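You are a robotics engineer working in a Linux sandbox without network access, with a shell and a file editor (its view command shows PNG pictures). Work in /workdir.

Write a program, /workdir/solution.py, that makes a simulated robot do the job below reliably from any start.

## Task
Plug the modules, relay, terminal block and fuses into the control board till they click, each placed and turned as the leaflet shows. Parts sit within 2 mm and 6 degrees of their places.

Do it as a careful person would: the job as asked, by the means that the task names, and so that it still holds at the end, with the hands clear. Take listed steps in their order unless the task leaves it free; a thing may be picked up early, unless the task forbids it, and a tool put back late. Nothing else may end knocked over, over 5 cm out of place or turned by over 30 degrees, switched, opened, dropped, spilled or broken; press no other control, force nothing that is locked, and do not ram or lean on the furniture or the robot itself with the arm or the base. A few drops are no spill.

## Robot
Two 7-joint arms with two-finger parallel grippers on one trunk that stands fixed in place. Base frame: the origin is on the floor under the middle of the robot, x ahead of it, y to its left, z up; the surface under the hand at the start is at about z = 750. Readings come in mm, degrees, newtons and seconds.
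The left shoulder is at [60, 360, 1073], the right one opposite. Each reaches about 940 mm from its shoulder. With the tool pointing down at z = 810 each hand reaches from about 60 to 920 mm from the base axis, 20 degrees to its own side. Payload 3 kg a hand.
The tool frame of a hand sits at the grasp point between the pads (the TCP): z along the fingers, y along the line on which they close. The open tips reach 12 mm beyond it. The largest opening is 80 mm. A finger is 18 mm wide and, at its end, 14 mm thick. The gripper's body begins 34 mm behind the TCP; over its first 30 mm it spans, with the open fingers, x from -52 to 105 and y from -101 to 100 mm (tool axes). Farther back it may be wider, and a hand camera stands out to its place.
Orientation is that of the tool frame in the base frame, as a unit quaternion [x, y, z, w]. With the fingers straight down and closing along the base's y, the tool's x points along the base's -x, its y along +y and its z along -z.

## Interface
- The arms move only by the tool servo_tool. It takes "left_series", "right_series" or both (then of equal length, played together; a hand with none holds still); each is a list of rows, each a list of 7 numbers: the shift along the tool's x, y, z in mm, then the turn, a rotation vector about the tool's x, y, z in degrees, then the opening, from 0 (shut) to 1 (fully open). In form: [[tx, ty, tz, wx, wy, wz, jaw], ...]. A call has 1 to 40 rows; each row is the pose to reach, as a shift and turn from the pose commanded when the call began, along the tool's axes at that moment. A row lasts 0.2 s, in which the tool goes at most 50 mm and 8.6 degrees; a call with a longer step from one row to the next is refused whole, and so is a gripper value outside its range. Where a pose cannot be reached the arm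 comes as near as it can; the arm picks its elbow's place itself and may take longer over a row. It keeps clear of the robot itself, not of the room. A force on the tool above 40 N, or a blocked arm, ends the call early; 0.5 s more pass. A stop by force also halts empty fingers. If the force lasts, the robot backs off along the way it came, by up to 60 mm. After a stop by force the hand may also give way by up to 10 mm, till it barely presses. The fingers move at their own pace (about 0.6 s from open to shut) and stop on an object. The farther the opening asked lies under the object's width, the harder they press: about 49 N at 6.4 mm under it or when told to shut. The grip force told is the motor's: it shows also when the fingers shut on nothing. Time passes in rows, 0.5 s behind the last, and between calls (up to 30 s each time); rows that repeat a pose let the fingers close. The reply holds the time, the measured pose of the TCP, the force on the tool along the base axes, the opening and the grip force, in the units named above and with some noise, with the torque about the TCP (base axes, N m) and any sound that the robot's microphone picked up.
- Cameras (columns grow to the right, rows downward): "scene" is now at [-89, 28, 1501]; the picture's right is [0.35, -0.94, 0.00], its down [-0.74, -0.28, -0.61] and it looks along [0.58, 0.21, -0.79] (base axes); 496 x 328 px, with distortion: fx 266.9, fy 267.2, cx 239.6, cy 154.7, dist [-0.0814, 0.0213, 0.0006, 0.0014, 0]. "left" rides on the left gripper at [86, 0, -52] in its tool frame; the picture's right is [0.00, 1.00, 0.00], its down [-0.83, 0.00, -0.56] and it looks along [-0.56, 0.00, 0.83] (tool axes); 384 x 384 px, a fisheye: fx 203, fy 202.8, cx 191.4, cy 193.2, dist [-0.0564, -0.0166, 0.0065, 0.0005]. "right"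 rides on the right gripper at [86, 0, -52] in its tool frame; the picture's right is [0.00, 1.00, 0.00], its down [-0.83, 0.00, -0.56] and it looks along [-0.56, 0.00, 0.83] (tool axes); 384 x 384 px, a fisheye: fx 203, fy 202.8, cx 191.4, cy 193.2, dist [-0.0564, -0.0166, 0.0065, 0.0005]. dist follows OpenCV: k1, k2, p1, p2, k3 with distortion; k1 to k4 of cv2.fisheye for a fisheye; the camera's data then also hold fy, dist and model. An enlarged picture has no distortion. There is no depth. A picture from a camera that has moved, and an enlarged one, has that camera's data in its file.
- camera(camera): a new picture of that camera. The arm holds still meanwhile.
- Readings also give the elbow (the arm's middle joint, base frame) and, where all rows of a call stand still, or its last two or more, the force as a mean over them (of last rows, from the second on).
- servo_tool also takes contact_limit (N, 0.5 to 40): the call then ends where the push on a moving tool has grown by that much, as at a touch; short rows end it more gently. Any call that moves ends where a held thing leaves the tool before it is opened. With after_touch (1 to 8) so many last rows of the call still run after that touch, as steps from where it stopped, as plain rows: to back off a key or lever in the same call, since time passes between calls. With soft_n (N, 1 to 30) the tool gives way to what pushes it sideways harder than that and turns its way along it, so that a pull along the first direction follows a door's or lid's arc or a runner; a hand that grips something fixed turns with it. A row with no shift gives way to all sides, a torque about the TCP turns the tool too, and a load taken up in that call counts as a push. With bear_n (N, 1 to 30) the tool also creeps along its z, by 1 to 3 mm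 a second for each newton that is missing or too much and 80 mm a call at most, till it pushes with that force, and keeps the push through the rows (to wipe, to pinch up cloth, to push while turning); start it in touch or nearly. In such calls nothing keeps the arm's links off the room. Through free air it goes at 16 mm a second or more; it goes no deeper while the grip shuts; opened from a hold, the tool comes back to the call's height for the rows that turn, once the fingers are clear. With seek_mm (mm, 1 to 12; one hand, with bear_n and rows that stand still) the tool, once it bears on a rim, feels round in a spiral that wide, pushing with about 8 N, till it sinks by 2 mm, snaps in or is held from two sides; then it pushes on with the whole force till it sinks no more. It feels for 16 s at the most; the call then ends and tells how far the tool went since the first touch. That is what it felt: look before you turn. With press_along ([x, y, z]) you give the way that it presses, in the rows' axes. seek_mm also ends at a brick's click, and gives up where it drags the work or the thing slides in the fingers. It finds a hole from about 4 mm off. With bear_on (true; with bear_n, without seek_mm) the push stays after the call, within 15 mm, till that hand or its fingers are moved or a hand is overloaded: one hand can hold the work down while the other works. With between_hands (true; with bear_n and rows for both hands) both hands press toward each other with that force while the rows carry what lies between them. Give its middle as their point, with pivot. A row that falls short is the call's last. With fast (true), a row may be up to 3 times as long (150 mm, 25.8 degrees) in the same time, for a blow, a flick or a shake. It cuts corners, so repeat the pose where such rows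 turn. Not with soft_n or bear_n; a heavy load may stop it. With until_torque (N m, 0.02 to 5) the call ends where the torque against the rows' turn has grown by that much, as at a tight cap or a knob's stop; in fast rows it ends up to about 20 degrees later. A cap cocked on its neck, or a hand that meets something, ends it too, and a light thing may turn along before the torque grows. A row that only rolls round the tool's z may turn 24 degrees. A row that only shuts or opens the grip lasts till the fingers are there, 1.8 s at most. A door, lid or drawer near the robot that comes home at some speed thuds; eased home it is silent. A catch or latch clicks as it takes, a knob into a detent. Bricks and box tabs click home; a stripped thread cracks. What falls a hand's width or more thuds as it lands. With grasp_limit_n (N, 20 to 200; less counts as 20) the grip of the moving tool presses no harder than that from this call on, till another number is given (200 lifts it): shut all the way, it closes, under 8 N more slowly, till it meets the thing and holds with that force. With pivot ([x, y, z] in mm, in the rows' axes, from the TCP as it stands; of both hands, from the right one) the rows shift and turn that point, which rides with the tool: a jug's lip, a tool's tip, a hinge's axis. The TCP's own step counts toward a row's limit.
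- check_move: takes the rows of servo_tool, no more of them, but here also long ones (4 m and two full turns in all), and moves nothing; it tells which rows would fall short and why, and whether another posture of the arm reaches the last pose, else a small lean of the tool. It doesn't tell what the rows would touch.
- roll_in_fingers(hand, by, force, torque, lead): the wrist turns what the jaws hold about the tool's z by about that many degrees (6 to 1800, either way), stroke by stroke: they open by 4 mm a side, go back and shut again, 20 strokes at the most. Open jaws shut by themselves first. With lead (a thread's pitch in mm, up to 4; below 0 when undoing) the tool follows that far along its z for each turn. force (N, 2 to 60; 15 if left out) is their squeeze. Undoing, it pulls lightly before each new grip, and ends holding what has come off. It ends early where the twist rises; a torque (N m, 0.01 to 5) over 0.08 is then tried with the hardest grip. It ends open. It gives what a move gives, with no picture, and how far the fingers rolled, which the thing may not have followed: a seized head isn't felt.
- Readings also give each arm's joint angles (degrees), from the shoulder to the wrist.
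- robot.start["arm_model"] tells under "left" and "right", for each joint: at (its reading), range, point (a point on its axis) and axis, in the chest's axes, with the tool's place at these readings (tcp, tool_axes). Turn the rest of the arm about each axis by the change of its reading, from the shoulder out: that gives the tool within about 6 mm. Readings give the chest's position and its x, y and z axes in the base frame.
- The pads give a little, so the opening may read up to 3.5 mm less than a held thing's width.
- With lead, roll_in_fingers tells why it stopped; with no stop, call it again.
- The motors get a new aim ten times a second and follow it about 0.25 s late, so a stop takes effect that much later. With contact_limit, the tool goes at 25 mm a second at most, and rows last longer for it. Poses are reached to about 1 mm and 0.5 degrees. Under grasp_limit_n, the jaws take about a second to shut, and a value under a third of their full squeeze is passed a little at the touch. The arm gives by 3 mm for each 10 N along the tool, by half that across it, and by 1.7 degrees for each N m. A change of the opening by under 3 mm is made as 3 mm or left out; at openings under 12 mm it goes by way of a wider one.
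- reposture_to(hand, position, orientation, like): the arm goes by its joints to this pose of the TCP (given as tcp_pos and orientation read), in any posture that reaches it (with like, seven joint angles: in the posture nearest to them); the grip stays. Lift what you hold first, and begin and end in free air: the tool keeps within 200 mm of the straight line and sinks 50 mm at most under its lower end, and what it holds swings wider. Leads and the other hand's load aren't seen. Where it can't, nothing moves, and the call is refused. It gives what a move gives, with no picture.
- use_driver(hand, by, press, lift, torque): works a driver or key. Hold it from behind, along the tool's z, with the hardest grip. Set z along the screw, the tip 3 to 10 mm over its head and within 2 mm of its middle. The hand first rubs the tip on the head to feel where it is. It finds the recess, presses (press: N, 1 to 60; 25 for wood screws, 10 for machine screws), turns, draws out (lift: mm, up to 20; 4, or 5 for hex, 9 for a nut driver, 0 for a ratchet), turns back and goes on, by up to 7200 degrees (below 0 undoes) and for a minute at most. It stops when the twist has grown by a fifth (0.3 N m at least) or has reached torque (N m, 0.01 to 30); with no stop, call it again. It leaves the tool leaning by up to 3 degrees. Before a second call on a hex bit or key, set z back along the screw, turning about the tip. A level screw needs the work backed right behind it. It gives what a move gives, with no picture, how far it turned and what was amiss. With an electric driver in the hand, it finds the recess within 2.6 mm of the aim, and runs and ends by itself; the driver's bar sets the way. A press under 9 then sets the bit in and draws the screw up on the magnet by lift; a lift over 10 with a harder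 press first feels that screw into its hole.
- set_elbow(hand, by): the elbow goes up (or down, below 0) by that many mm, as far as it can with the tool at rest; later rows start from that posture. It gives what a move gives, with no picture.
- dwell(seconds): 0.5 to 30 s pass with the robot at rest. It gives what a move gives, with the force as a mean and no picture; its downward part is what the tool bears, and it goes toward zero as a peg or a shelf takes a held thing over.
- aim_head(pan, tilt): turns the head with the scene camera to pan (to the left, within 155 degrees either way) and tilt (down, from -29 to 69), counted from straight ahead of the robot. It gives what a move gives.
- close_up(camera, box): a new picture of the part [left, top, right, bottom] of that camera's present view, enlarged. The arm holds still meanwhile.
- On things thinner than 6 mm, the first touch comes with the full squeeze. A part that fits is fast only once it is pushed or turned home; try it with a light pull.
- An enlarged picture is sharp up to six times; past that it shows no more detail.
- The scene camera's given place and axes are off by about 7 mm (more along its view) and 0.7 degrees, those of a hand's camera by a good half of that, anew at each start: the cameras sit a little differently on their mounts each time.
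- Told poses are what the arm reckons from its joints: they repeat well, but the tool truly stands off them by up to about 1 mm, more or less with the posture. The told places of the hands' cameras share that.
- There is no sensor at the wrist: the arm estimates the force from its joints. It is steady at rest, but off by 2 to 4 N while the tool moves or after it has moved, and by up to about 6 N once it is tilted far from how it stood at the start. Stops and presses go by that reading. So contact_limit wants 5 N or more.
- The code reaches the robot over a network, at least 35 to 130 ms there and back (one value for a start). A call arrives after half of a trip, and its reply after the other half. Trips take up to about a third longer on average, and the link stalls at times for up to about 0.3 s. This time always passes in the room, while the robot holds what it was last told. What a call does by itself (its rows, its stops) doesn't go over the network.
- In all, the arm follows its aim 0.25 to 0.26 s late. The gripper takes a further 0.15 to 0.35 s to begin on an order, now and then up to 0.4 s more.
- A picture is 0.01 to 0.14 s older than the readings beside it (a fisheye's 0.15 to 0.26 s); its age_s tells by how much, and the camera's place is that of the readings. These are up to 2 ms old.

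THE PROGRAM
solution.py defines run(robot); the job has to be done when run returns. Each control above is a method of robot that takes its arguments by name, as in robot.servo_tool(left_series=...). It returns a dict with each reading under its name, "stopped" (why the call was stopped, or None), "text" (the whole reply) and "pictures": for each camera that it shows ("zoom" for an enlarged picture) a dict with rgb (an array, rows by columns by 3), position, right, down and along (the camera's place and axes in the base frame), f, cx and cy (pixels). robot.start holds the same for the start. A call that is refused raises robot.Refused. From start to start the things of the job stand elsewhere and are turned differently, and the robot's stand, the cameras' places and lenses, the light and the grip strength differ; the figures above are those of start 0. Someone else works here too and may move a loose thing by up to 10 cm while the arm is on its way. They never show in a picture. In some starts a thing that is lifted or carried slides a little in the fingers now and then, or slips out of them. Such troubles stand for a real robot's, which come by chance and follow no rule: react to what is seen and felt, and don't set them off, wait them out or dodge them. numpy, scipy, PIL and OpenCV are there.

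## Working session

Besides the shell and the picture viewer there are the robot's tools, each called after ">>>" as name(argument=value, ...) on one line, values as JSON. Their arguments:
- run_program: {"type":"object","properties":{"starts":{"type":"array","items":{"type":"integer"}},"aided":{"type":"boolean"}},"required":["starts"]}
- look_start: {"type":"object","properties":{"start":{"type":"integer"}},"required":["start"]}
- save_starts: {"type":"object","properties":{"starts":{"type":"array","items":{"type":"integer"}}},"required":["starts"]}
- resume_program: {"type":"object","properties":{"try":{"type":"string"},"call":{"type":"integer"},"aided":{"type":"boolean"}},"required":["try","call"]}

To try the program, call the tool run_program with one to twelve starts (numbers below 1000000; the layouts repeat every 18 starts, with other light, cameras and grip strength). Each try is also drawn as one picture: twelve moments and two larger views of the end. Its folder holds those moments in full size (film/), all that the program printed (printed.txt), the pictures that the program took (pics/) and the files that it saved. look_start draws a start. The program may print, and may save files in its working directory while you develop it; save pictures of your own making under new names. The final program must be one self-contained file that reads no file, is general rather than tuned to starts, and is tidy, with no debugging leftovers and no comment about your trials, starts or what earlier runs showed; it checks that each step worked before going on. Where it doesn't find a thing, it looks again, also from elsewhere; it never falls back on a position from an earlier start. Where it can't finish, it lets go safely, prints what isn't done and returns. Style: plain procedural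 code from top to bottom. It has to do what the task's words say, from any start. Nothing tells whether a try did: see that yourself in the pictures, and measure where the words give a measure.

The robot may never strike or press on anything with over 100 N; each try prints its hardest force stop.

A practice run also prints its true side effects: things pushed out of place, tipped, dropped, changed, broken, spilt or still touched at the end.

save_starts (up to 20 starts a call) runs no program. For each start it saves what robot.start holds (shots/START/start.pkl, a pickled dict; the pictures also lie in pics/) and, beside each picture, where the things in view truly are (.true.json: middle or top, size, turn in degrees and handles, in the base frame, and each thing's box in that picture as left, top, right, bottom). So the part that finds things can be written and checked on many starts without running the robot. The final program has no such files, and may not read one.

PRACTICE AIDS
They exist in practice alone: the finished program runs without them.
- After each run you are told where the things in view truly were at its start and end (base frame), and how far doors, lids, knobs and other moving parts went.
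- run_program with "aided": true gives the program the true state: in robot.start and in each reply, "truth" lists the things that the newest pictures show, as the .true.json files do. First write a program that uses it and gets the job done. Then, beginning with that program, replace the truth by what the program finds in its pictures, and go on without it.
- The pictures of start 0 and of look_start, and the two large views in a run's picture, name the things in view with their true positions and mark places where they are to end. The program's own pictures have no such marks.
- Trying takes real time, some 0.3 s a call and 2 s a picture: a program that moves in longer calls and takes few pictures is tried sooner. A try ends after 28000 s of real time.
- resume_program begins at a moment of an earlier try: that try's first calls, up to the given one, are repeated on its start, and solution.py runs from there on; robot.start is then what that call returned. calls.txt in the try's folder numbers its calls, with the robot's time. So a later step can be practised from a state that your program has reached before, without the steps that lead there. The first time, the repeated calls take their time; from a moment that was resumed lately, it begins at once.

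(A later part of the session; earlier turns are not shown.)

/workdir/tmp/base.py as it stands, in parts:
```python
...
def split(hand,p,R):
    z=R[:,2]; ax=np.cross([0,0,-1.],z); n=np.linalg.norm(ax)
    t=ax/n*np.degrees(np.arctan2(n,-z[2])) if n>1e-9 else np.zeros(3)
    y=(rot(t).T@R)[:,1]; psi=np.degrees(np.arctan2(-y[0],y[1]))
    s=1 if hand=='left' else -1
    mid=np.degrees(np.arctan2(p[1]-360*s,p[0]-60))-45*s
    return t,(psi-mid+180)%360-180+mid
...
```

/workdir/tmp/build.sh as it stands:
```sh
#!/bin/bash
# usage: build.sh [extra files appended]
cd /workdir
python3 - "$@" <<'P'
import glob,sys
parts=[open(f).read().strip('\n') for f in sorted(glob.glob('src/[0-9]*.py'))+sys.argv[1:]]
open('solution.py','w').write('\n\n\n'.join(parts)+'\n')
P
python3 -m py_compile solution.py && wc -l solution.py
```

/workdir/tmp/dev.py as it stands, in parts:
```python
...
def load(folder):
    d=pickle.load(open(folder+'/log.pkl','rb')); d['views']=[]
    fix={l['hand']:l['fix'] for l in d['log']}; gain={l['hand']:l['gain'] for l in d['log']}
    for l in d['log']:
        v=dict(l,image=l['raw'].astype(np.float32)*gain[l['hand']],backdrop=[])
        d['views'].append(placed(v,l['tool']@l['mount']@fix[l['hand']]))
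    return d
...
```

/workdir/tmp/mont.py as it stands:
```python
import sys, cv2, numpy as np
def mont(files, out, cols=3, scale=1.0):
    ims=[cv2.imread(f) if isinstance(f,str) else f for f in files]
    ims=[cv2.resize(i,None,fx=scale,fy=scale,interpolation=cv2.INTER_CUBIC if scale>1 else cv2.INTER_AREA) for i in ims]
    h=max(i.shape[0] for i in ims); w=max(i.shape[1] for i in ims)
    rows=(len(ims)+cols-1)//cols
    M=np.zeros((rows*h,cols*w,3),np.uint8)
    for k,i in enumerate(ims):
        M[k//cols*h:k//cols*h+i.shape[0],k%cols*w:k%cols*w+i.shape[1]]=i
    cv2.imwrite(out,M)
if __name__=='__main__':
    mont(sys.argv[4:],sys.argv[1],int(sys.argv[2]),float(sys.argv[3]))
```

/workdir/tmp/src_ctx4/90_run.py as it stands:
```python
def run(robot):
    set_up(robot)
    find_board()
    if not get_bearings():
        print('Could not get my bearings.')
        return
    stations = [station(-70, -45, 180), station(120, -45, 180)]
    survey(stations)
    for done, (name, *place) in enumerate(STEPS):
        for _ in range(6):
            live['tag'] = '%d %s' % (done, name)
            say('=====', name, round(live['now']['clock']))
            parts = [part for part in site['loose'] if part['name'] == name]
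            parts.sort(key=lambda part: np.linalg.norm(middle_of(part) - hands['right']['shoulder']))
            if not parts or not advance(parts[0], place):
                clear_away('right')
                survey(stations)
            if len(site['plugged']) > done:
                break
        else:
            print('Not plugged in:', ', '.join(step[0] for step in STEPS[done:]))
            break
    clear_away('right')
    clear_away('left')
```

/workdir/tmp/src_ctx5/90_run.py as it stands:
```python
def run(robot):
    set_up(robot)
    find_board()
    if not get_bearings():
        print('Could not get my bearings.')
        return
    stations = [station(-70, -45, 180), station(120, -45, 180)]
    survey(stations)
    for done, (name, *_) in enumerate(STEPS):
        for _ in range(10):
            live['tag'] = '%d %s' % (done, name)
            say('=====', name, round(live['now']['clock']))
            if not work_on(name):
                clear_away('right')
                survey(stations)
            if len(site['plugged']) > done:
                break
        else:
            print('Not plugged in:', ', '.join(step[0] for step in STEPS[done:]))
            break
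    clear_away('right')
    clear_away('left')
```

```bash
cd /workdir; cat src/70_work.py src/90_run.py; cat tmp/t_log.py tmp/t_say.py
```

```text
def say(*words):
    pass


def view_part(hand, part):
    """An enlarged view of the part, with the things round it marked as known."""
    near = [other for other in site['loose'] + site['plugged']
            if other is not part and np.linalg.norm(middle_of(other) - middle_of(part)) < 90]
    return dressed(look(hand, middle_of(part), part['model']['radius'] + 10), fixtures() + bodies(near))


def locate(hand, part):
    """Takes a close look at the part and sets its pose by that; tells whether it is there at all."""
    model, view = part['model'], view_part(hand, part)
    found, _, mean = best_pose(model, middle_of(part), [view], [part['pose']])
    patches = [patch_of(view, *grid_round(view, middle_of(part), model['radius'] + 10, 150))]
    starts = [part['pose'], found]
    fits = [tracked(model, start, view) for start in starts + [twins(model, start)[2] for start in starts]]
    worth = [evidence(model, pose, patches)[1] + 3 * agreement(model, pose, view) for pose in fits]
    pose = fits[np.argmax(np.array(worth) + (0.05, 0, 0, 0))]
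    say('locate', apart(pose, part['pose']), 'm%.1f a%.2f' % (mean, agreement(model, pose, view)), 'low %.1f tilt %.0f' % (heights(dict(part, pose=pose)).min() - site['mat'][2, 3], np.degrees(np.arccos(pose[2, 2]))))
    if mean > CREDIBLE:
        part.update(pose=pose, view=view)
    return mean > CREDIBLE


def reads_upright(part):
    """Whether the rating printed on a fuse, a thin 1 and then a fuller digit, runs along the part's x axis."""
    xs = np.linspace(-5, 5, 51)
    top = floor_grid(part['pose'] @ frame(shift=bounds(part['model'])[1] * EZ), xs, np.linspace(-1.4, 1.4, 9))
    white = sample(part['view'], project(part['view'], top)).min(2)
    ink = (white > (white.min() + white.max()) / 2).mean(0)
    inked = xs[ink >= 0.2 * ink.max()]
    return ink @ (xs - (inked.min() + inked.max()) / 2) > 0


def holding(plan):
    """Whether the fingers stand as far apart as the plan's grip should make them."""
    width = gap(plan['hand'])
    return width > 1.5 and (plan['use'] == 'move' or abs(width + 1.2 - plan['width']) < 3)


def gripped(part, plan):
    """The part's pose in the frame of the tool, whose pads have squared and centred it."""
    planned = inverse(plan['at'])
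    return nudged(planned, apart(inverse(tool(plan['hand'])) @ part['pose'], planned) * (1, 0, 1, 0, 1, 0))


def back_off(hand, mm):
    glide(hand, backed(tool(hand), mm))


def feel_to(hand, pose):
    """Goes slowly to the pose or to a touch; it tries twice, as the felt force may jump in free air."""
    return any(glide(hand, pose, contact_limit=limit) for limit in (7, 9))


def clear_away(hand):
    """Parks the hand, first drawing it back if it is down among things."""
    for _ in range(3):
        if park(hand):
            return True
        glide(hand, raised(backed(tool(hand), 25), 15), contact_limit=15)
    return False


def approach(part, planner, alone=True):
    """Brings a hand close to the part, looking and planning anew on the way; gives the plan, or None."""
    plan = planner(part)
    for _ in range(4):
        if plan is None:
            say('no plan')
            return None
        hand = plan['hand']
        say('plan', hand, plan['use'], lean_and_heading(hand, plan['pose']), round(plan.get('width', 0), 1), carry(inverse(site['mat']), middle_of(part)))
        if (alone and not clear_away(OTHER[hand])) or not travel(hand, plan['posture']):
            say('no way')
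            site['spurned'] += [plan['pose']] * alone
            clear_away(hand)
            return None
        set_jaw(hand, plan['opening'])
        if not locate(hand, part):
            return None
        plan = planner(part, plan) or planner(part)
        if plan is None or plan['hand'] != hand or not close(backed(plan['pose'], HOVER), tool(hand), 20, 18):
            continue
        hands[hand]['jaw'] = plan['opening']
        feel_to(hand, backed(plan['pose'], NEAR))
        found = locate(hand, part)
        plan = planner(part, plan) if found else None
        if plan is not None and close(backed(plan['pose'], NEAR), tool(hand), 10, 12):
            return plan
        back_off(hand, HOVER - NEAR)
        plan = planner(part) if found else None
    return None


def close_on(part, plan):
    """Slides the open fingers round the part, down to the floor if it is low, and shuts them. Draws back and tells
    so if they do not hold it."""
    hand, pose = plan['hand'], plan['pose']
    low = plan['use'] != 'plug' and tip_height(pose, plan['opening']) < heights(part).min() + 1
    if abs(hands[hand]['jaw'] - plan['opening']) > 1.5:
        set_jaw(hand, plan['opening'])
    glide(hand, backed(pose, 20), contact_limit=12)
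    feel_to(hand, backed(pose, -2.5 * low))
    say('down', apart(tool(hand), pose), 'low' * bool(low), live['now']['stopped'] and 'stop')
    if close(tool(hand), pose, 4, 3):
        set_jaw(hand, 0)
        say('gap', gap(hand), round(plan['width'], 1))
        if holding(plan):
            return True
        set_jaw(hand, plan['opening'])
    back_off(hand, 50)
    return False


def set_down(hand, part, held):
    """Lays the part, turned as its pose has it, on a free place of the mat and lets go; tells whether it got there."""
    plan = plan_setting_down(hand, part, held) if gap(hand) > 1.5 else None
    if plan is not None and travel(hand, plan[0]):
        glide(hand, raised(plan[1], 14))
    if gap(hand) > 1.5:
        feel_to(hand, raised(tool(hand), site['mat'][2, 3] - 4 - heights(dict(part, pose=tool(hand) @ held)).min()))
    carried = gap(hand) > 1.5
    if carried:
        site['loose'].append(dict(part, pose=tool(hand) @ held))
    say('set down' if carried else 'LOST', carry(inverse(site['mat']), tool(hand)[:3, 3]), gap(hand), plan is None and 'unplanned')
    set_jaw(hand, gap(hand) + 12)
    back_off(hand, 50)
    return carried


def hand_over(part, held):
    """Passes the part from the right hand to the left; gives the left's plan and the part's pose in it, or None."""
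    if not travel('right', plan_offering(part, held)):
        say('not offered')
        return None
    offered = tool('right') @ held
    grips, part = top_grips(part, standing()), dict(part, pose=offered)

    def planner(part, like=None):
        # The two arms' reckonings differ a little, so the giver is taken to stand where the part is seen.
        giver = frame(shift=np.clip(apart(part['pose'], offered)[:3], -3, 3)) @ tool('right')
        return plan_taking(part, grips, (*links_at('right', joints('right'))[:2], giver), like)

    for _ in range(2):
        plan = approach(part, planner, alone=False) if gap('right') > 1.5 else None
        if plan is not None and close_on(part, plan):
            say('offered off', apart(part['pose'], offered))
            held = gripped(part, plan)
            set_jaw('right', gap('right') + 12)
            back_off('right', 60)
            clear_away('right')
            if 'fuse' in part['name'] and not reads_upright(part):
                turned = held @ frame((0, 0, 180))
                say('turned')
                held = held if plugging(seat_for(part), inverse(turned), plan['width'], standing()) is None else turned
            return plan, held
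    clear_away('left')
    return None


def in_hand(part, held):
    """Where the left hand's camera shows the part to be between the pads, in which it may have slid, or None."""
    model = part['model']
    view = look('left', carry(tool('left') @ held, model['middle']), model['radius'] + 8)
    axes = np.kron(np.eye(2), view['tool'][:3, :3])
    doubt = axes @ np.diag([2, 0.5, 2, 2, 4, 1.5]) ** 2 @ axes.T
    slides = [(0, 0), (4, 0), (-4, 0), (0, 4), (0, -4)]
    fits = [tracked(model, view['tool'] @ frame(shift=(x, 0, z)) @ held, view, doubt) for x, z in slides]
    agreed = np.array([agreement(model, pose, view) for pose in fits])
    best = np.argmax(agreed + (0.04, 0, 0, 0, 0))
    say('held', apart(inverse(view['tool']) @ fits[best], held), 'a%.2f' % agreed[best], best)
    return inverse(view['tool']) @ fits[best] if agreed[best] > 0.25 else None


def pin_length(part):
    return -bounds(part['model'])[0][2]


def entered(part, pose, seat):
    """Whether the part in that pose has its pins in the right holes."""
    off = apart(pose, seat)
    return np.linalg.norm(off[:2]) < 1.6 and off[2] < pin_length(part) - 1.5 and np.linalg.norm(off[3:]) < 7


def insert(part, held, plan):
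    """Brings the held part over its socket, aims by eye, feels its pins into the holes and pushes. Gives the seat as
    seen from there once the part is in, or None."""
    board = site['board']
    socket = inverse(board) @ seat_for(part)
    if not travel('left', plugging(board @ socket, inverse(held), plan['width'], widened(standing(), -1.2))):
        say('no way to socket')
        return None
    for offset in ((0, 0), (0, 0), (1.2, 0), (-1.2, 0)):
        glide('left', raised(board @ socket, pin_length(part) + 12) @ inverse(held))
        held = in_hand(part, held) if holding(plan) else None
        if held is None or plugging(board @ socket, inverse(held), plan['width'], widened(standing(), -2)) is None:
            say('badly held')
            break
        view = look('left', (board @ socket)[:3, 3], 45)
        view = dressed(view, bodies(site['plugged']) + [(part['model'], view['tool'] @ held)])
        seen, agreed = fit_fixture(BOARD, board, [view], 3)
        say('board', apart(seen @ socket, board @ socket), round(agreed, 2))
        board = seen if agreed > 0.6 else board
        for height in (5, 1.5):
            glide('left', raised(board @ socket, pin_length(part) + height) @ inverse(held) @ frame(shift=(*offset, 0)))
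        live['clicked'] = False
        act('servo_tool', left_series=[[0.0] * 7] * 3, bear_n=PUSH, seek_mm=3)
        say('seek', apart(tool('left') @ held, board @ socket), live['clicked'], (live['now']['stopped'] or '')[29:60], live['now'].get('the left tool went since the first touch'))
        pushed = None if live['clicked'] or not holding(plan) else in_hand(part, held)
        if live['clicked'] or (pushed is not None and entered(part, tool('left') @ pushed, board @ socket)):
            return board @ socket
        held = held if pushed is None else pushed
        glide('left', raised(tool('left'), 12))
    glide('left', raised(tool('left'), 30))
    return None


def press_home(part, seat):
    """Presses on the top of a part that stands in its socket with the shut fingertips, giving way sideways, till it
    clicks or the robot stops the push."""
    over = tool('left')
    set_jaw('left', 0)
    free = np.array(live['now']['left_wrist_force'])
    feel_to('left', posed(over[:3, :3].T, carry(seat, (2, 0, 12))))
    for _ in range(7):
        felt = np.array(live['now']['left_wrist_force']) - free
        shift = np.r_[0.1 * felt[:2], -2.2] @ over[:3, :3]
        reply = act('servo_tool', left_series=[[*map(float, share * shift), 0, 0, 0, 0] for share in (0.3, 0.6, 1, 1)])
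        say('press', np.array(reply['left_wrist_force']) - free, live['clicked'], reply['stopped'] and 'stop')
        if live['clicked'] or reply['stopped']:
            break
    glide('left', over)


def plug_in(part, held, plan):
    """Plugs the held part in, lets go, and looks whether it sits; tells whether the hand is rid of it."""
    seat = insert(part, held, plan)
    if seat is None:
        return False
    hands['left']['jaw'] = gap('left') + 8
    act('servo_tool', left_series=rows_for('left', [raised(tool('left'), -1)] * 4))
    glide('left', raised(tool('left'), 35))
    part = dict(part, pose=seat)
    for last in (False, False, True):
        there = locate('left', part)
        if there and live['clicked'] and close(part['pose'], seat, 2, 6):
            site['plugged'].append(dict(part, pose=seat_for(part)))
            break
        if last or not there or not entered(part, part['pose'], seat):
            say('NOT SEATED')
            site['loose'].append(part)
            break
        press_home(part, seat)
    glide('left', raised(tool('left'), 25))
    return True


def advance(part, planner):
    """Takes the part one stage on: into its socket if it is gripped for that, else to a better place. Tells whether
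    its place is known afterwards."""
    plan = approach(part, planner)
    if plan is None:
        return False
    if not close_on(part, plan):
        site['spurned'].append(plan['pose'])
        return False
    held = gripped(part, plan)
    site.update(loose=[other for other in site['loose'] if other is not part], spurned=[])
    back_off(plan['hand'], 50)
    taken = hand_over(part, held) if plan['use'] == 'give' and holding(plan) else None
    if taken:
        plan, held = taken
    if plan['use'] == 'plug':
        part = dict(part, pose=seat_for(part))
    return (plan['use'] == 'plug' and holding(plan) and plug_in(part, held, plan)) or set_down(plan['hand'], part, held)


def drag(part):
    """Draws a part that cannot be gripped where it lies into the open, under the shut fingertips. It has to
    be looked for again afterwards, so this tells that its place is not known."""
    plan = approach(part, plan_drag)
    if plan is not None:
        hand = plan['hand']
        feel_to(hand, backed(plan['pose'], -5))
        say('drag', apart(tool(hand), plan['pose']), plan['shift'])
        drawn = [frame(shift=share * plan['shift']) @ tool(hand) for share in np.linspace(0, 1, 12)]
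        act('servo_tool', **{hand + '_series': rows_for(hand, drawn)}, bear_n=5)
        say('dragged', apart(tool(hand), plan['pose']), live['now']['stopped'])
        back_off(hand, 60)
    site['spurned'] = []
    return False


def move_on(part):
    """Brings a part out of a tight place, by gripping or else by dragging; tells whether its place is known then."""
    return advance(part, plan_move) if plan_move(part) else drag(part)


def work_on(name):
    """Does the next thing toward plugging in a part of that name; tells whether all places are still known."""
    parts = [part for part in site['loose'] if part['name'] == name]
    parts.sort(key=lambda part: np.linalg.norm(middle_of(part) - hands['right']['shoulder']))
    if not parts:
        say('not seen')
        return False
    for part in parts:
        if plan_pick(part):
            return advance(part, plan_pick)
    for other in site['loose']:
        if other is not parts[0] and np.linalg.norm(middle_of(other) - middle_of(parts[0])) < 50 and plan_move(other):
            say('neighbour', other['name'])
            return advance(other, plan_move)
    return drag(parts[0])
def assemble():
    """Frees the parts that lie in the way, then plugs in one part after the other in the leaflet's order."""
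    find_parts()
    for _ in range(5):
        part = next(filter(in_the_way, site['loose']), None)
        say('===== in the way', part and part['name'])
        if part is None:
            break
        if not move_on(part):
            find_parts()
    for done, (name, *_) in enumerate(STEPS):
        for _ in range(14):
            live['tag'] = '%d %s' % (done, name)
            say('=====', name, round(live['now']['clock']))
            if not work_on(name):
                find_parts()
            if len(site['plugged']) > done:
                break
        else:
            return


def run(robot):
    set_up(robot)
    if find_board() and get_bearings():
        assemble()
        clear_away('right')
        clear_away('left')
    else:
        print('The board was not found, or the cameras could not be checked.')
    undone = [name for name, _, _ in STEPS[len(site['plugged']):]]
    print('Not plugged in: ' + ', '.join(undone) if undone else 'All parts are plugged in.')
import pickle, time
LOG, TXT = [], []
_view_of, _act = view_of, act
def view_of(hand, picture):
    v = _view_of(hand, picture)
    if picture is not hands[hand]['lens'] or not LOG:
        LOG.append(dict({k: v[k] for k in ('f', 'centre', 'tool', 'screens', 'dist') if k in v}, hand=hand, tag=live.get('tag'), raw=picture['rgb'], gain=hands[hand]['gain'],
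                        mount=hands[hand]['mount'], fix=hands[hand]['fix'], gap=gap(hand), clock=live['now']['clock']))
    return v
def act(control, **kw):
    r = _act(control, **kw); TXT.append((live.get('tag'), control, {k: v for k, v in kw.items() if 'series' not in k}, r['text'])); return r
def save(**extra):
    keep = {k: ([{a: b for a, b in p.items() if a != 'model'} for p in v] if k in ('loose', 'plugged') else v) for k, v in site.items()}
    pickle.dump(dict(log=LOG, txt=TXT, site=keep, **extra), open('log.pkl', 'wb'))
np.set_printoptions(precision=2, suppress=True, linewidth=170)
SAID=[]
def say(*words):
    SAID.append(' '.join(np.array2string(w,precision=1,suppress_small=True,separator=',').replace(' ','') if isinstance(w,np.ndarray) else str(w) for w in words))
_run=run
def run(robot):
    live['tag']='first'; t=time.process_time()
    try: _run(robot)
    finally:
        open('said.txt','w').write('\n'.join(SAID)+'\n'); save()
    print('plugged',len(site['plugged']),'cpu',round(time.process_time()-t))
```

```bash
cd /workdir; tmp/build.sh tmp/t_log.py tmp/t_say.py; python3 -m pyflakes solution.py 2>/dev/null | head; ls runs | tail -5; df -h /workdir | tail -1; du -sh runs; cat tmp/s.py
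```

```text
1728 solution.py
021_start12
022_start1
022_start11
022_start12
022_start7
/dev/vda        252G  3.0G   79G   4% /
1.5G	runs
import sys,re
# s.py RUN [pattern] [from step] [to step]
pat=re.compile(sys.argv[2] if len(sys.argv)>2 else '.')
step=None;out=[]
for l in open('/workdir/runs/%s/said.txt'%sys.argv[1]):
    l=l.rstrip()
    if l.startswith('====='): step=l; 
    if len(sys.argv)>3 and not re.search(sys.argv[3],step or ''): continue
    if l.startswith('=====') or pat.search(l):
        l=re.sub(r'stopped in row \d+ \(\w+ hand\): ','',l); l=l.replace('it sank and bears again, or is','sank').replace('the force on the tool passed it','FORCE').replace(' False','').replace(' None','').replace('.,',',').replace('.]',']').replace('-0,','0,')
        print(l[:125])
```

>>> run_program(starts=[12,1,11,7])

```text
start 12: the program ran to its end; ended at 771 s after 453 calls; force stops 2, the hardest at 40 N; side effects: none; picture: runs/023_start12/film.png
truly, at the start (base frame, mm): purple driver module middle [487.0, 494.0, 759.0], turned 27.0 degrees; purple driver module middle [401.0, 87.0, 759.0], turned 121.0 degrees; purple driver module middle [432.0, 513.0, 759.0], turned 32.0 degrees; green driver module middle [337.0, 135.0, 759.0], turned -56.0 degrees; processor module middle [386.0, 214.0, 760.0], turned 38.0 degrees; red blade fuse middle [452.0, 67.0, 754.0], turned -148.0 degrees; blue blade fuse middle [406.0, 371.0, 754.0], turned 84.0 degrees; orange relay middle [569.0, 165.0, 760.0], turned -175.0 degrees; terminal block middle [404.0, 266.0, 758.0], turned -138.0 degrees; glue bottle cap middle [470.0, -120.0, 901.0], turned -90.0 degrees; parts holder middle [487.0, 140.0, 759.0], turned -90.0 degrees; glue bottle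 middle [470.0, -120.0, 821.0], turned -90.0 degrees; control board leaflet middle [730.0, 328.0, 885.0], turned -79.0 degrees
truly, at the end (base frame, mm): purple driver module middle [527.0, 311.0, 783.0], turned -89.0 degrees; purple driver module middle [527.0, 387.0, 783.0], turned -90.0 degrees; purple driver module middle [527.0, 349.0, 783.0], turned -90.0 degrees; green driver module middle [527.0, 273.0, 783.0], turned -90.0 degrees; processor module middle [475.0, 377.0, 781.0], turned -90.0 degrees; red blade fuse middle [491.0, 311.0, 781.0], turned -90.0 degrees; blue blade fuse middle [461.0, 311.0, 781.0], turned -90.0 degrees; orange relay middle [491.0, 272.0, 783.0], turned -90.0 degrees; terminal block middle [459.0, 272.0, 781.0], turned -90.0 degrees; glue bottle cap middle [470.0, -120.0, 901.0], turned -90.0 degrees; glue bottle middle [470.0, -120.0, 821.0], turned -90.0 degrees
All parts are plugged in.
plugged 9 cpu 126

start 1: the program ran to its end; ended at 1145 s after 703 calls; force stops 6, the hardest at 63 N; side effects: none; picture: runs/023_start1/film.png
truly, at the start (base frame, mm): purple driver module middle [601.0, 395.0, 759.0], turned -22.0 degrees; purple driver module middle [519.0, 494.0, 759.0], turned 93.0 degrees; purple driver module middle [527.0, 37.0, 759.0], turned -86.0 degrees; green driver module middle [776.0, 72.0, 759.0], turned -172.0 degrees; processor module middle [535.0, 160.0, 760.0], turned 92.0 degrees; red blade fuse middle [547.0, 395.0, 754.0], turned 175.0 degrees; blue blade fuse middle [711.0, 176.0, 760.0], turned -154.0 degrees; orange relay middle [578.0, 79.0, 760.0], turned 167.0 degrees; terminal block middle [588.0, 271.0, 758.0], turned -119.0 degrees; glue bottle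 cap middle [670.0, -170.0, 901.0], turned -90.0 degrees; glue bottle middle [670.0, -170.0, 821.0], turned -90.0 degrees; parts holder middle [687.0, 90.0, 759.0], turned -90.0 degrees
truly, at the end (base frame, mm): purple driver module middle [728.0, 299.0, 784.0], turned -90.0 degrees; purple driver module middle [727.0, 261.0, 783.0], turned -90.0 degrees; purple driver module middle [727.0, 337.0, 783.0], turned -89.0 degrees; green driver module middle [727.0, 223.0, 783.0], turned -90.0 degrees; processor module middle [675.0, 327.0, 781.0], turned -90.0 degrees; red blade fuse middle [691.0, 261.0, 781.0], turned 90.0 degrees; blue blade fuse middle [661.0, 261.0, 782.0], turned -90.0 degrees; orange relay middle [691.0, 222.0, 783.0], turned -90.0 degrees; terminal block middle [659.0, 222.0, 781.0], turned -90.0 degrees; glue bottle cap middle [670.0, -170.0, 901.0], turned -90.0 degrees; glue bottle middle [670.0, -170.0, 821.0], turned -90.0 degrees
All parts are plugged in.
plugged 9 cpu 255

start 11: the program ran to its end; ended at 929 s after 565 calls; force stops 1, the hardest at 40 N; side effects: none; picture: runs/023_start11/film.png
truly, at the start (base frame, mm): purple driver module middle [604.0, 498.0, 759.0], turned 137.0 degrees; purple driver module middle [433.0, 339.0, 759.0], turned 171.0 degrees; purple driver module middle [522.0, 371.0, 759.0], turned -117.0 degrees; green driver module middle [433.0, 96.0, 759.0], turned -133.0 degrees; processor module middle [480.0, 301.0, 760.0], turned 80.0 degrees; red blade fuse middle [475.0, 34.0, 754.0], turned -166.0 degrees; blue blade fuse middle [642.0, 182.0, 763.0], turned 74.0 degrees; orange relay middle [463.0, 164.0, 760.0], turned 17.0 degrees; terminal block middle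 [454.0, 242.0, 758.0], turned -115.0 degrees; glue bottle cap middle [570.0, -170.0, 901.0], turned -90.0 degrees; glue bottle middle [570.0, -170.0, 821.0], turned -90.0 degrees; parts holder middle [587.0, 90.0, 759.0], turned -90.0 degrees; control board leaflet middle [807.0, 264.0, 885.0], turned -97.0 degrees
truly, at the end (base frame, mm): purple driver module middle [627.0, 261.0, 783.0], turned -90.0 degrees; purple driver module middle [627.0, 337.0, 783.0], turned -90.0 degrees; purple driver module middle [627.0, 299.0, 783.0], turned -90.0 degrees; green driver module middle [627.0, 223.0, 783.0], turned -90.0 degrees; processor module middle [575.0, 327.0, 780.0], turned -90.0 degrees; red blade fuse middle [591.0, 261.0, 782.0], turned -89.0 degrees; blue blade fuse middle [561.0, 260.0, 782.0], turned -90.0 degrees; orange relay middle [591.0, 222.0, 783.0], turned -90.0 degrees; terminal block middle [559.0, 222.0, 781.0], turned -90.0 degrees; glue bottle cap middle [570.0, -170.0, 901.0], turned -90.0 degrees; glue bottle middle [570.0, -170.0, 821.0], turned -90.0 degrees
All parts are plugged in.
plugged 9 cpu 218

start 7: the program ran to its end; ended at 766 s after 515 calls; force stops 3, the hardest at 40 N; side effects: none; picture: runs/023_start7/film.png
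truly, at the start (base frame, mm): purple driver module middle [461.0, 420.0, 759.0], turned 6.0 degrees; purple driver module middle [657.0, 451.0, 759.0], turned -85.0 degrees; purple driver module middle [620.0, 395.0, 759.0], turned 92.0 degrees; green driver module middle [495.0, 173.0, 759.0], turned -111.0 degrees; processor module middle [505.0, 237.0, 760.0], turned -106.0 degrees; red blade fuse middle [688.0, 229.0, 754.0], turned -65.0 degrees; blue blade fuse middle [515.0, 111.0, 754.0], turned -77.0 degrees; orange relay middle [420.0, 308.0, 760.0], turned -161.0 degrees; terminal block middle [682.0, 77.0, 758.0], turned -42.0 degrees; glue bottle cap middle [570.0, -170.0, 901.0], turned -90.0 degrees; glue bottle middle [570.0, -170.0, 821.0], turned -90.0 degrees; parts holder middle [587.0, 90.0, 759.0], turned -90.0 degrees; desk lamp middle [951.0, -200.0, 978.0], turned -60.0 degrees
truly, at the end (base frame, mm): purple driver module middle [627.0, 337.0, 783.0], turned -90.0 degrees; purple driver module middle [656.0, 531.0, 761.0], turned 157.0 degrees; purple driver module middle [627.0, 299.0, 783.0], turned -90.0 degrees; green driver module middle [495.0, 173.0, 759.0], turned -111.0 degrees; processor module middle [575.0, 327.0, 780.0], turned -90.0 degrees; red blade fuse middle [452.0, 140.0, 754.0], turned -77.0 degrees; blue blade fuse middle [515.0, 111.0, 754.0], turned -77.0 degrees; orange relay middle [420.0, 308.0, 760.0], turned -161.0 degrees; terminal block middle [682.0, 77.0, 758.0], turned -42.0 degrees; glue bottle cap middle [570.0, -170.0, 901.0], turned -90.0 degrees; glue bottle middle [570.0, -170.0, 821.0], turned -90.0 degrees
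Not plugged in: purple driver, green driver, relay, terminal block, red fuse, blue fuse
plugged 3 cpu 434
```

```bash
cd /workdir; python3 tmp/s.py 023_start7 '.' 'purple' | sed -n 40,130p
```

```text
down [-0.5,-0.6,0.2,0.2,-0.1,0.1] 
gap 10.1 11.2
offered off [0.1,-0.5,0,-0.5,-1.1,0.9]
held [-1.1,0,-0.7,0.1,0.2,0] a0.63 0
board [-1.3,-0.4,0.4,0,0.3,-0] 0.98
seek [0.4,0.4,-0.1,0.2,-0.8,-0.1] True  sank [-0.8, 0.1, -5.0]
locate [0.3,-0.1,0.3,-0.1,0.6,-0.3] m2.5 a0.75 low 20.4 tilt 1
===== purple driver 324
plan left move [6.4,-13.5,0,115.5] 26.2 [-172,60.1,6.7]
locate [-2.8,-1.2,0,0,0.1,-0.1] m2.3 a0.60 low -0.7 tilt 99
locate [0.5,0.4,0.5,0.2,-0.3,-0.1] m2.1 a0.63 low -0.2 tilt 100
down [0,0.7,1.4,0.1,0.2,-0.1] low stop
gap 19.6 22.4
LOST [-136.6,34.5,67.9] 0.0
survey 2 ['te', 're', 're', 'pu', 'gr', 'bl']
===== purple driver 360
no plan
survey 2 ['te', 're', 're', 'pu', 'gr', 'bl']
===== purple driver 393
no plan
survey 2 ['te', 're', 'pu', 're', 'gr', 'bl']
===== purple driver 426
no plan
survey 2 ['te', 're', 're', 'pu', 'gr', 'bl']
===== purple driver 457
no plan
survey 2 ['te', 're', 're', 'pu', 'gr', 'bl']
===== purple driver 489
no plan
survey 2 ['te', 're', 'pu', 're', 'gr', 'bl']
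===== purple driver 520
no plan
survey 2 ['te', 're', 'pu', 're', 'gr', 'bl']
===== purple driver 548
no plan
survey 2 ['te', 're', 're', 'gr', 'pu', 'bl']
===== purple driver 576
no plan
survey 2 ['te', 're', 're', 'pu', 'gr', 'bl']
===== purple driver 606
no plan
survey 2 ['te', 're', 're', 'pu', 'gr', 'bl']
===== purple driver 636
no plan
survey 2 ['te', 're', 're', 'pu', 'gr', 'bl']
===== purple driver 666
no plan
survey 2 ['te', 're', 'pu', 're', 'gr', 'bl']
===== purple driver 695
no plan
survey 2 ['te', 're', 're', 'pu', 'gr', 'bl']
===== purple driver 723
no plan
survey 2 ['te', 're', 're', 'pu', 'gr', 'bl']
```

View /workdir/runs/023_start7/film.png

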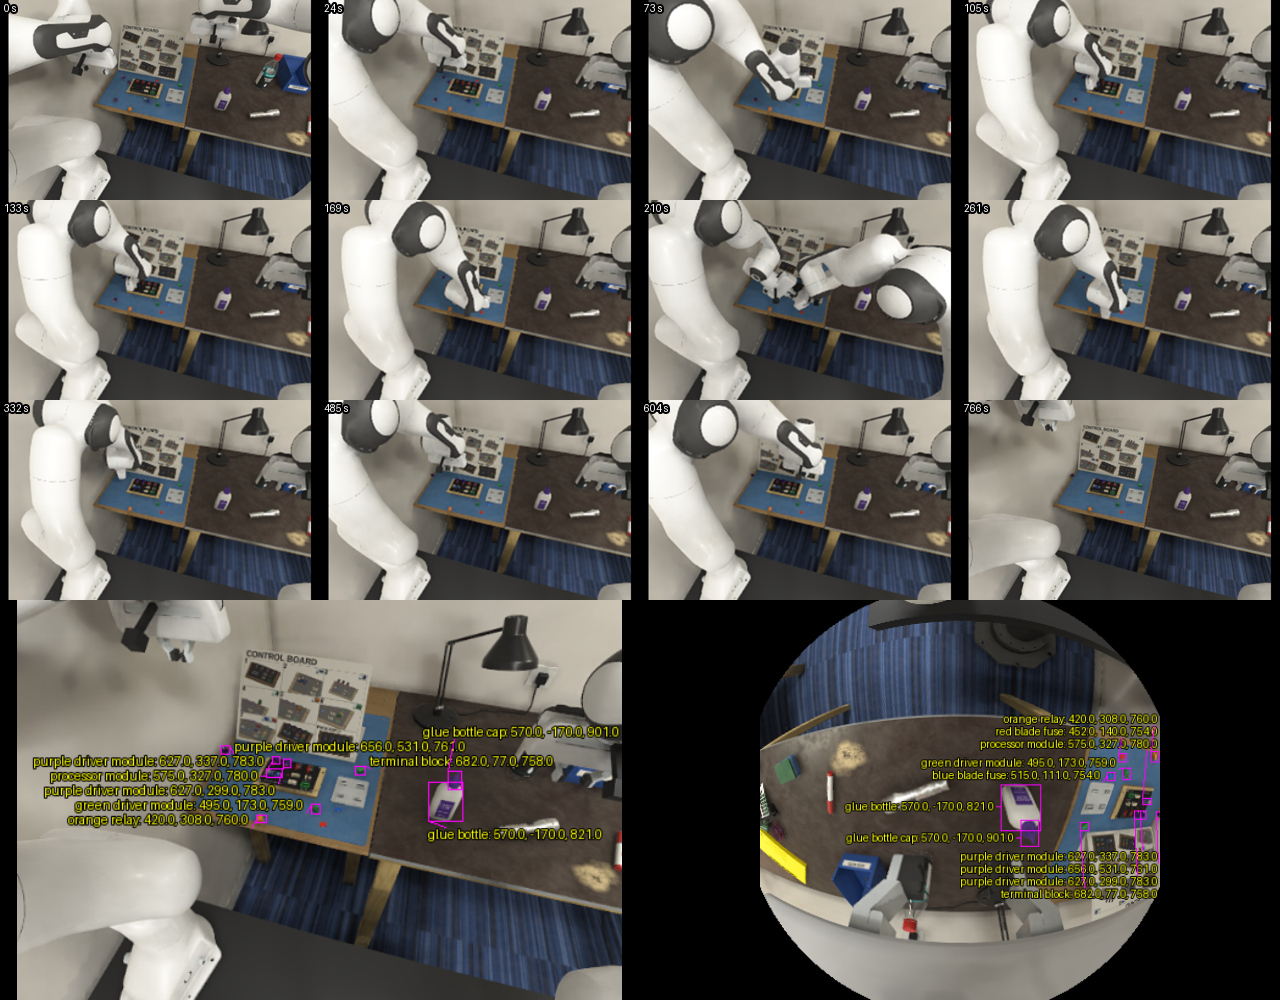

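```bash
cd /workdir; cat tmp/dev.py | head -80; cat tmp/v1.py; python3 - <<'P'
import pickle
d=pickle.load(open('runs/023_start7/log.pkl','rb'))
T=[t for t in d['txt'] if t[0].startswith('3 ')]
for t in T[:16]:
    x=t[3]
    keep=[l for l in x.split('\n') if l.startswith(('clock','left_tcp','left_finger','left_gripper','left_wrist','stopped','heard')) or 'stopped' in l or 'left the' in l]
    print(t[1],{k:v for k,v in t[2].items() if k in('contact_limit',)},' | '.join(keep)[:330])
P
```

```text
import glob,pickle,sys,os
os.environ['OMP_NUM_THREADS']='1';os.environ['OPENBLAS_NUM_THREADS']='1'
sys.path.insert(0,'/workdir/tmp')
for _f in sorted(glob.glob('/workdir/src/[0-9]*.py')): exec(compile(open(_f).read(),_f,'exec'))
from mont import mont
np.set_printoptions(precision=2,suppress=True,linewidth=170)
def oldview(l,he=np.zeros(6),wb=(1,1,1)):
    p=l['pic']; cam=np.eye(4); cam[:3,:3]=Rotation.from_matrix(np.c_[p['right'],p['down'],p['along']]).as_matrix(); cam[:3,3]=p['position']
    tool=np.eye(4); tool[:3,:3]=l['pose'][1]; tool[:3,3]=l['pose'][0]
    v=dict(image=p['rgb'].astype(np.float32)*np.array(wb,np.float32),f=p['f'],centre=np.array([p['cx'],p['cy']]),screens=[(tool,*hand_boxes(l.get('gap',80),3))],told=cam,tool=tool,backdrop=[])
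    return placed(v,cam@frame(he[3:],he[:3]))
def draw(model,pose,view,s=2,gam=0.8,im=None):
    if im is None: im=cv2.resize((255*np.clip(view['image'][...,::-1]/255.,0,1)**gam).astype(np.uint8),None,fx=s,fy=s,interpolation=cv2.INTER_CUBIC)
    if model is None: return im
    e=seen_edges(model,pose,view)
    for (u,v),q in zip(e['pixels'],e['outline']): cv2.circle(im,(int(((u+.5)*s-.5)*16),int(((v+.5)*s-.5)*16)),12,(0,255,255) if q else (255,255,0),-1,cv2.LINE_AA,4)
    return im
def fit_dims(blocks,p,free,items,spacing,reaches,sharp=True,prior=1.0,verbose=True):
    """items: list of [pose, [views]]; each item's pose is free"""
    p=dict(p); p0=dict(p)
    for reach in reaches:
        m=make_model(blocks(p),spacing); D=[]
        for k in free:
            d=None
            for e in (1e-4,-1e-4):
                m2=make_model(blocks(dict(p,**{k:p[k]+e})),spacing)
                if m2['points'].shape==m['points'].shape: d=(m2['points']-m['points'])/e; break
            D.append(d if d is not None else np.zeros_like(m['points']))
        D=np.array(D); A=[];b=[];W=[]
        for n,(pose,views) in enumerate(items):
            for v in views:
                e,off,w,r=edge_offsets(m,pose,v,reach,sharp)
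                J=np.zeros((len(off),len(free)+6*len(items))); J[:,len(free)+6*n:len(free)+6*n+6]=e['slope']
                J[:,:len(free)]=np.einsum('knj,nj->nk',D[:,e['pick']]@pose[:3,:3].T,e['slope'][:,:3])
                A.append(J/r);b.append(off/r);W.append(w)
        A=np.concatenate(A);b=np.concatenate(b);W=np.concatenate(W); x=np.zeros(A.shape[1])
        lam=np.r_[np.full(len(free),1/prior**2),np.full(6*len(items),1/25)]
        x0=np.r_[[p0[k]-p[k] for k in free],np.zeros(6*len(items))]
        for width in(1,.6,.4,.3,.25):
            t=W/(1+((b-A@x)/width)**2)**2
            x=np.linalg.solve(A.T*t@A+np.diag(lam),A.T@(t*b)+lam*x0)
        for k,d in zip(free,x): p[k]+=d
        for n,it in enumerate(items): it[0]=nudged(it[0],x[len(free)+6*n:len(free)+6*n+6])
        if verbose: print(reach,'agree %.2f'%((W>.2)&(abs(b-A@x)<.5)).mean(),end='; ')
    print({k:round(float(v),2) for k,v in p.items()})
    return p

def load(folder):
    d=pickle.load(open(folder+'/log.pkl','rb')); d['views']=[]
    fix={l['hand']:l['fix'] for l in d['log']}; gain={l['hand']:l['gain'] for l in d['log']}
    for l in d['log']:
        v=dict(l,image=l['raw'].astype(np.float32)*gain[l['hand']],backdrop=[])
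        d['views'].append(placed(v,l['tool']@l['mount']@fix[l['hand']]))
    return d
def tagged(d,start): return [v for v in d['views'] if (v['tag'] or '').startswith(start)]

def data(s): return load('/workdir/runs/%s_start%d'%('014' if s<9 else '015',s))
NAMES={'processor':'processor module','purple driver':'purple driver module','green driver':'green driver module','relay':'orange relay','terminal block':'terminal block','red fuse':'red blade fuse','blue fuse':'blue blade fuse'}
SHORT={v:k for k,v in NAMES.items()}
exec(open('/workdir/tmp/dev.py').read())
d=load(sys.argv[1]); V=d['views']
if len(sys.argv)==2:
    last=None
    for i,v in enumerate(V):
        if v['tag']!=last: print('\n',v['tag'],end=': '); last=v['tag']
        if 'dist' not in v and v['gap']<70: print('%d%s%.0f'%(i,v['hand'][0],v['gap']),end=' ')
else:
    ims=[]
    for i in map(int,sys.argv[2:]):
        im=draw(None,None,V[i],1); cv2.putText(im,str(i),(5,20),0,.6,(0,255,255)); ims.append(im)
    mont(ims,'/workdir/tmp/a.png',4)
reposture_to {} clock: 331.9 | left_tcp_pos: [641.5, 440.5, 840.3] | left_wrist_force: [-0.8, 0.5, 0.9] | left_finger_gap: 18.2 | left_gripper_force: 0.1
servo_tool {} clock: 333.5 | left_tcp_pos: [641.5, 440.6, 840.4] | left_wrist_force: [-0.8, 0.2, 1.0] | left_finger_gap: 36.0 | left_gripper_force: 0.1
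servo_tool {'contact_limit': 7} clock: 338.8 | left_tcp_pos: [648.0, 445.7, 795.4] | left_wrist_force: [0.7, -1.1, 1.0] | left_finger_gap: 33.2 | left_gripper_force: 0.1
servo_tool {'contact_limit': 12} clock: 342.6 | left_tcp_pos: [649.8, 447.6, 790.4] | left_wrist_force: [2.0, 0.3, 2.6] | left_finger_gap: 33.2 | left_gripper_force: 0.1
servo_tool {'contact_limit': 7} clock: 344.2 | left_tcp_pos: [654.7, 449.2, 772.1] | left_wrist_force: [1.1, 0.5, 1.8] | left_finger_gap: 33.2 | left_gripper_force: 0.0 | stopped in row 2 (left hand): the force on the tool changed by as much as was asked; the commanded pose now lies on the row's line, as far along as the tool got
servo_tool {'contact_limit': 9} clock: 345.4 | left_tcp_pos: [654.9, 449.1, 772.1] | left_wrist_force: [0.8, 1.4, 2.3] | left_finger_gap: 33.2 | left_gripper_force: 0.1 | stopped in row 2 (left hand): the force on the tool changed by as much as was asked; the commanded pose now lies on the row's line, as far along as the tool got
servo_tool {} clock: 346.9 | left_tcp_pos: [655.3, 449.0, 773.0] | left_wrist_force: [1.2, 0.8, 4.8] | left_finger_gap: 19.6 | left_gripper_force: 40.2
servo_tool {} clock: 348.1 | left_tcp_pos: [642.5, 447.6, 820.2] | left_wrist_force: [2.2, 0.3, 1.6] | left_finger_gap: 19.6 | left_gripper_force: 39.8
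reposture_to {} clock: 350.4 | left_tcp_pos: [633.6, 417.0, 819.7] | left_wrist_force: [-0.1, -0.7, 2.2] | left_finger_gap: 0.0 | left_gripper_force: 28.7 | stopped (left hand): the held thing left the tool; the commanded pose is now the measured one
servo_tool {} clock: 351.9 | left_tcp_pos: [633.8, 416.5, 819.7] | left_wrist_force: [0.0, -0.7, 1.5] | left_finger_gap: 11.9 | left_gripper_force: 0.1
servo_tool {} clock: 353.1 | left_tcp_pos: [621.9, 421.0, 868.1] | left_wrist_force: [2.1, 0.9, 1.9] | left_finger_gap: 11.9 | left_gripper_force: 0.0
reposture_to {} clock: 355.0 | left_tcp_pos: [553.6, 350.9, 932.3] | left_wrist_force: [1.2, 1.6, 1.4] | left_finger_gap: 11.9 | left_gripper_force: 0.1
reposture_to {} clock: 357.2 | left_tcp_pos: [553.1, 160.9, 932.1] | left_wrist_force: [0.0, -0.2, 0.9] | left_finger_gap: 11.9 | left_gripper_force: 0.1
reposture_to {} clock: 360.5 | left_tcp_pos: [554.1, 350.1, 931.7] | left_wrist_force: [-0.9, 0.0, 1.5] | left_finger_gap: 11.9 | left_gripper_force: 0.1
reposture_to {} clock: 390.4 | left_tcp_pos: [553.3, 159.6, 931.5] | left_wrist_force: [0.4, 2.6, -0.3] | left_finger_gap: 11.9 | left_gripper_force: 0.0
reposture_to {} clock: 392.8 | left_tcp_pos: [553.8, 350.3, 931.6] | left_wrist_force: [0.0, 0.3, 0.1] | left_finger_gap: 11.9 | left_gripper_force: 0.1
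```

```bash
cd /workdir; grep -c LOST runs/*/said.txt; python3 - <<'P'
import pickle,glob,re
for f in sorted(glob.glob('runs/02[0-9]*/log.pkl')+glob.glob('runs/01[6-9]*/log.pkl')):
    try: d=pickle.load(open(f,'rb'))
    except Exception as e: print(f,e); continue
    T=d['txt']
    for i,t in enumerate(T):
        if 'left the tool' in t[3] or 'thud' in t[3]:
            x=t[3]
            h='left' if '(left hand)' in x else 'right'
            g=lambda x,k:[l.split(': ')[1] for l in x.split('\n') if l.startswith(k)][0]
            print(f[5:-8],t[0],t[1],h,g(x,'clock'),g(x,h+'_tcp'),'prev',g(T[i-1][3],h+'_tcp'),g(T[i-1][3],h+'_finger'),[l for l in x.split('\n') if l.startswith('heard')])
P
```

```text
runs/017_start12/said.txt:0
runs/022_start1/said.txt:0
runs/022_start11/said.txt:1
runs/022_start12/said.txt:0
runs/022_start7/said.txt:1
runs/023_start1/said.txt:2
runs/023_start11/said.txt:1
runs/023_start12/said.txt:0
runs/023_start7/said.txt:1
017_start12 0 processor reposture_to left 76.2 [465.4, 343.4, 830.9] prev [385.7, 214.6, 819.7] 17.1 []
017_start12 3 purple driver reposture_to left 587.3 [501.1, 315.9, 831.1] prev [384.4, 249.3, 840.2] 10.4 []
017_start12 7 red fuse reposture_to right 1795.7 [353.1, 240.5, 817.4] prev [363.5, 219.0, 814.7] 17.1 []
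022_start11 6 terminal block reposture_to right 1253.0 [486.7, 188.8, 833.0] prev [490.0, 180.5, 831.3] 19.8 []
022_start7 6 terminal block reposture_to left 1093.7 [525.0, 261.1, 936.0] prev [488.1, 202.9, 839.8] 19.9 ['heard: thud']
023_start1 7 red fuse servo_tool left 753.5 [687.5, 259.2, 846.8] prev [689.6, 260.7, 797.0] 4.2 []
023_start1 7 red fuse servo_tool left 944.1 [691.6, 278.0, 844.2] prev [691.4, 265.1, 796.3] 18.6 []
023_start11 first servo_tool left 123.4 [602.7, 178.3, 803.2] prev [612.8, 158.9, 774.0] 6.5 []
023_start7 3 purple driver reposture_to left 350.4 [633.6, 417.0, 819.7] prev [642.5, 447.6, 820.2] 19.6 []
```

```bash
cd /workdir; python3 tmp/s.py 023_start1 'seek|press|LOST|set down|NOT|badly|no |survey|turned|plan|neigh|gap' | cut -c1-120
```

```text
survey 2 ['pr', 'te', 're', 'pu', 're', 'gr', 'pu', 'pu', 'bl']
===== in the way
===== processor 28
plan left plug [1.4,0.5,0,92.1] 18.3 [120.2,-162.7,7.5]
gap 17.1 18.3
seek [-1,-1.3,-0.2,0.9,-1.3,0.4] True  sank [-0.5, -1.3, -5.6]
===== purple driver 94
plan right give [-4.8,-0.1,0,-86.4] 20.3 [244.2,-171.1,5.8]
gap 19.8 20.3
plan left plug [-55,0,0,-0.3] 11.2 [89.1,-109.5,81.2]
gap 10.3 11.2
seek [0.8,-0.3,-0.1,0.6,-1.4,0.2] True  sank [-0.6, -0.2, -5.4]
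===== purple driver 160
plan left move [0,0,0,-21.1] 20.3 [-115.4,-96.2,6.8]
gap 19.8 20.3
set down [141.1,-112.1,12.6] 19.8
===== purple driver 186
plan right give [0,-0.2,0,-21.3] 20.3 [139.8,-115.3,7.2]
gap 19.8 20.3
plan left plug [-55.2,0.1,0,0] 11.2 [89.6,-110.3,81.3]
gap 10.3 11.2
seek [1.2,-0.2,0.1,0.4,0.5,-0.3] True  sank [1.1, -0.1, -4.9]
===== purple driver 252
plan left move [42.9,2.5,0,-86.6] 20.3 [-212.8,-178.1,8.8]
gap 19.8 20.5
set down [142.7,-114.8,15] 19.4
===== purple driver 280
plan right give [0.2,-0.4,0,92.9] 20.3 [139.8,-115,6.4]
gap 19.8 20.3
plan left plug [-54.2,0.2,0,0.1] 11.2 [89.5,-109.4,82]
gap 10.3 11.2
seek [0.3,-0.5,-0.4,0,-0.4,-0.5] True  sank [0.3, -0.2, -5.4]
===== green driver 342
plan left move [1.9,-12.9,0,8.5] 20.4 [208.9,79.5,6.4]
gap 19.8 20.3
set down [140.5,-118.3,14.3] 19.8
===== green driver 370
plan right give [-0.5,0.6,0,188.3] 20.3 [140.1,-115.4,6.6]
gap 19.8 20.3
plan left plug [-55.4,-0.3,0,0.4] 11.2 [89,-110,82.1]
gap 10.3 11.2
seek [0.7,-0.3,-0.3,0,-1.4,-0.3] True  sank [-0.7, 0.1, -5.6]
===== relay 434
plan right give [10.4,-3.7,0,78.6] 19.2 [201.6,-118.5,6.4]
gap 18.2 19.2
plan left plug [-55.2,0,0,-0.1] 15.5 [88.9,-109.8,79.4]
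gap 14.4 15.5
seek [1.1,0.4,-0.1,-1.1,1.1,-0.1] True  sank [0.6, 0.6, -5.1]
===== terminal block 498
plan left move [0,0,0,-28.3] 21.1 [8.3,-109.7,5.9]
gap 20.1 20.8
set down [137.6,-118.1,12.4] 20.1
===== terminal block 525
plan right give [5,8.2,0,151.2] 20.7 [139.2,-115.2,6.2]
no plan
survey 2 ['te', 're', 'bl']
===== terminal block 550
plan right give [4.2,4.2,0,146.8] 20.7 [125.5,-166.9,5.4]
gap 19.8 20.7
plan left plug [-54.9,-0.3,0,-89.9] 20.7 [89,-109.7,78.7]
gap 19.8 20.7
seek [-0.2,-0.5,0.5,0,0.2,-0.3] True  sank [0.1, -0.3, -5.4]
===== red fuse 615
plan left move [0,0,0,-94.4] 19.3 [-115,-150,1.4]
gap 17.9 19.2
set down [137.8,-113.7,12.6] 17.9
===== red fuse 640
plan right give [2.5,-0.5,0,85.4] 18.5 [140.2,-113.9,1.4]
gap 17.1 18.5
plan left plug [-45.1,0.2,0,-0.1] 5.2 [87.6,-110.1,75.8]
no plan
no plan
set down [145.7,-115.7,12.2] 17.1
===== red fuse 682
plan right give [3.1,-0.4,0,85.4] 18.5 [139.1,-115.1,0.9]
gap 17.1 18.5
plan left plug [-44.8,0,0,0.2] 5.2 [88.1,-109.7,76.7]
gap 4.2 5.2
seek [0.4,-0.8,0.6,0.2,0,0.5] True  sank [-0.1, -0.7, -5.6]
NOT SEATED
===== red fuse 737
plan left plug [-1,-2,0,-88.8] 5.2 [17.8,-6.8,26.8]
gap 4.2 5.2
LOST [22.5,-9.4,94.4] 0.0 unplanned
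survey 2 ['bl', 're']
===== red fuse 764
no plan
survey 2 ['bl', 're']
===== red fuse 782
no plan
survey 2 ['bl', 're']
===== red fuse 802
no plan
survey 2 ['bl', 're']
===== red fuse 822
no plan
survey 2 ['bl', 're']
===== red fuse 842
no plan
survey 2 ['bl', 're']
===== red fuse 862
plan left drag [0,0,0,0] 0 [23.9,-0.4,25.3]
survey 2 ['bl', 're']
===== red fuse 890
plan left drag [0,0,0,0] 0 [26.4,2.4,24.6]
survey 2 ['bl', 're']
===== red fuse 922
plan left move [-14.9,-2,0,7.7] 19.9 [13.3,2.3,20.5]
gap 18.6 20.2
LOST [3.8,-5.1,91.8] 0.0 unplanned
survey 2 ['bl', 're']
===== red fuse 953
plan left move [0,0,0,-219.7] 17.9 [26.4,1.9,23.7]
gap 25.5 20.0
set down [18.7,-11.8,38.8] 18.2
===== red fuse 991
plan left plug [-8.6,-3.6,0,-79.3] 5.2 [19.5,-11.6,31.3]
plan left plug [3.9,-1.1,0,89.9] 5.2 [23.3,-5,28]
gap 3.8 5.2
seek [0.1,1.9,0,-1.4,-0.2,-0.1] True  sank [-0.8, 1.9, -9.3]
===== blue fuse 1044
plan left move [6.8,-13.4,0,-62.9] 19.9 [104.2,14.1,7.6]
gap 17.1 20.0
set down [144.6,-117.4,18.9] 17.5
===== blue fuse 1070
plan right move [6.7,-13.4,0,-63.4] 20.0 [140.3,-115,5.7]
plan right give [1.6,0,0,119.7] 18.5 [140,-114.9,-0.5]
gap 17.1 18.5
plan left plug [-45,-0.1,0,0.2] 5.2 [86.8,-109.9,76.9]
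gap 3.8 5.2
turned
seek [1.5,-1.1,0.6,0.7,2.4,-0.4] True  sank [1.7, -0.9, -5.3]
```

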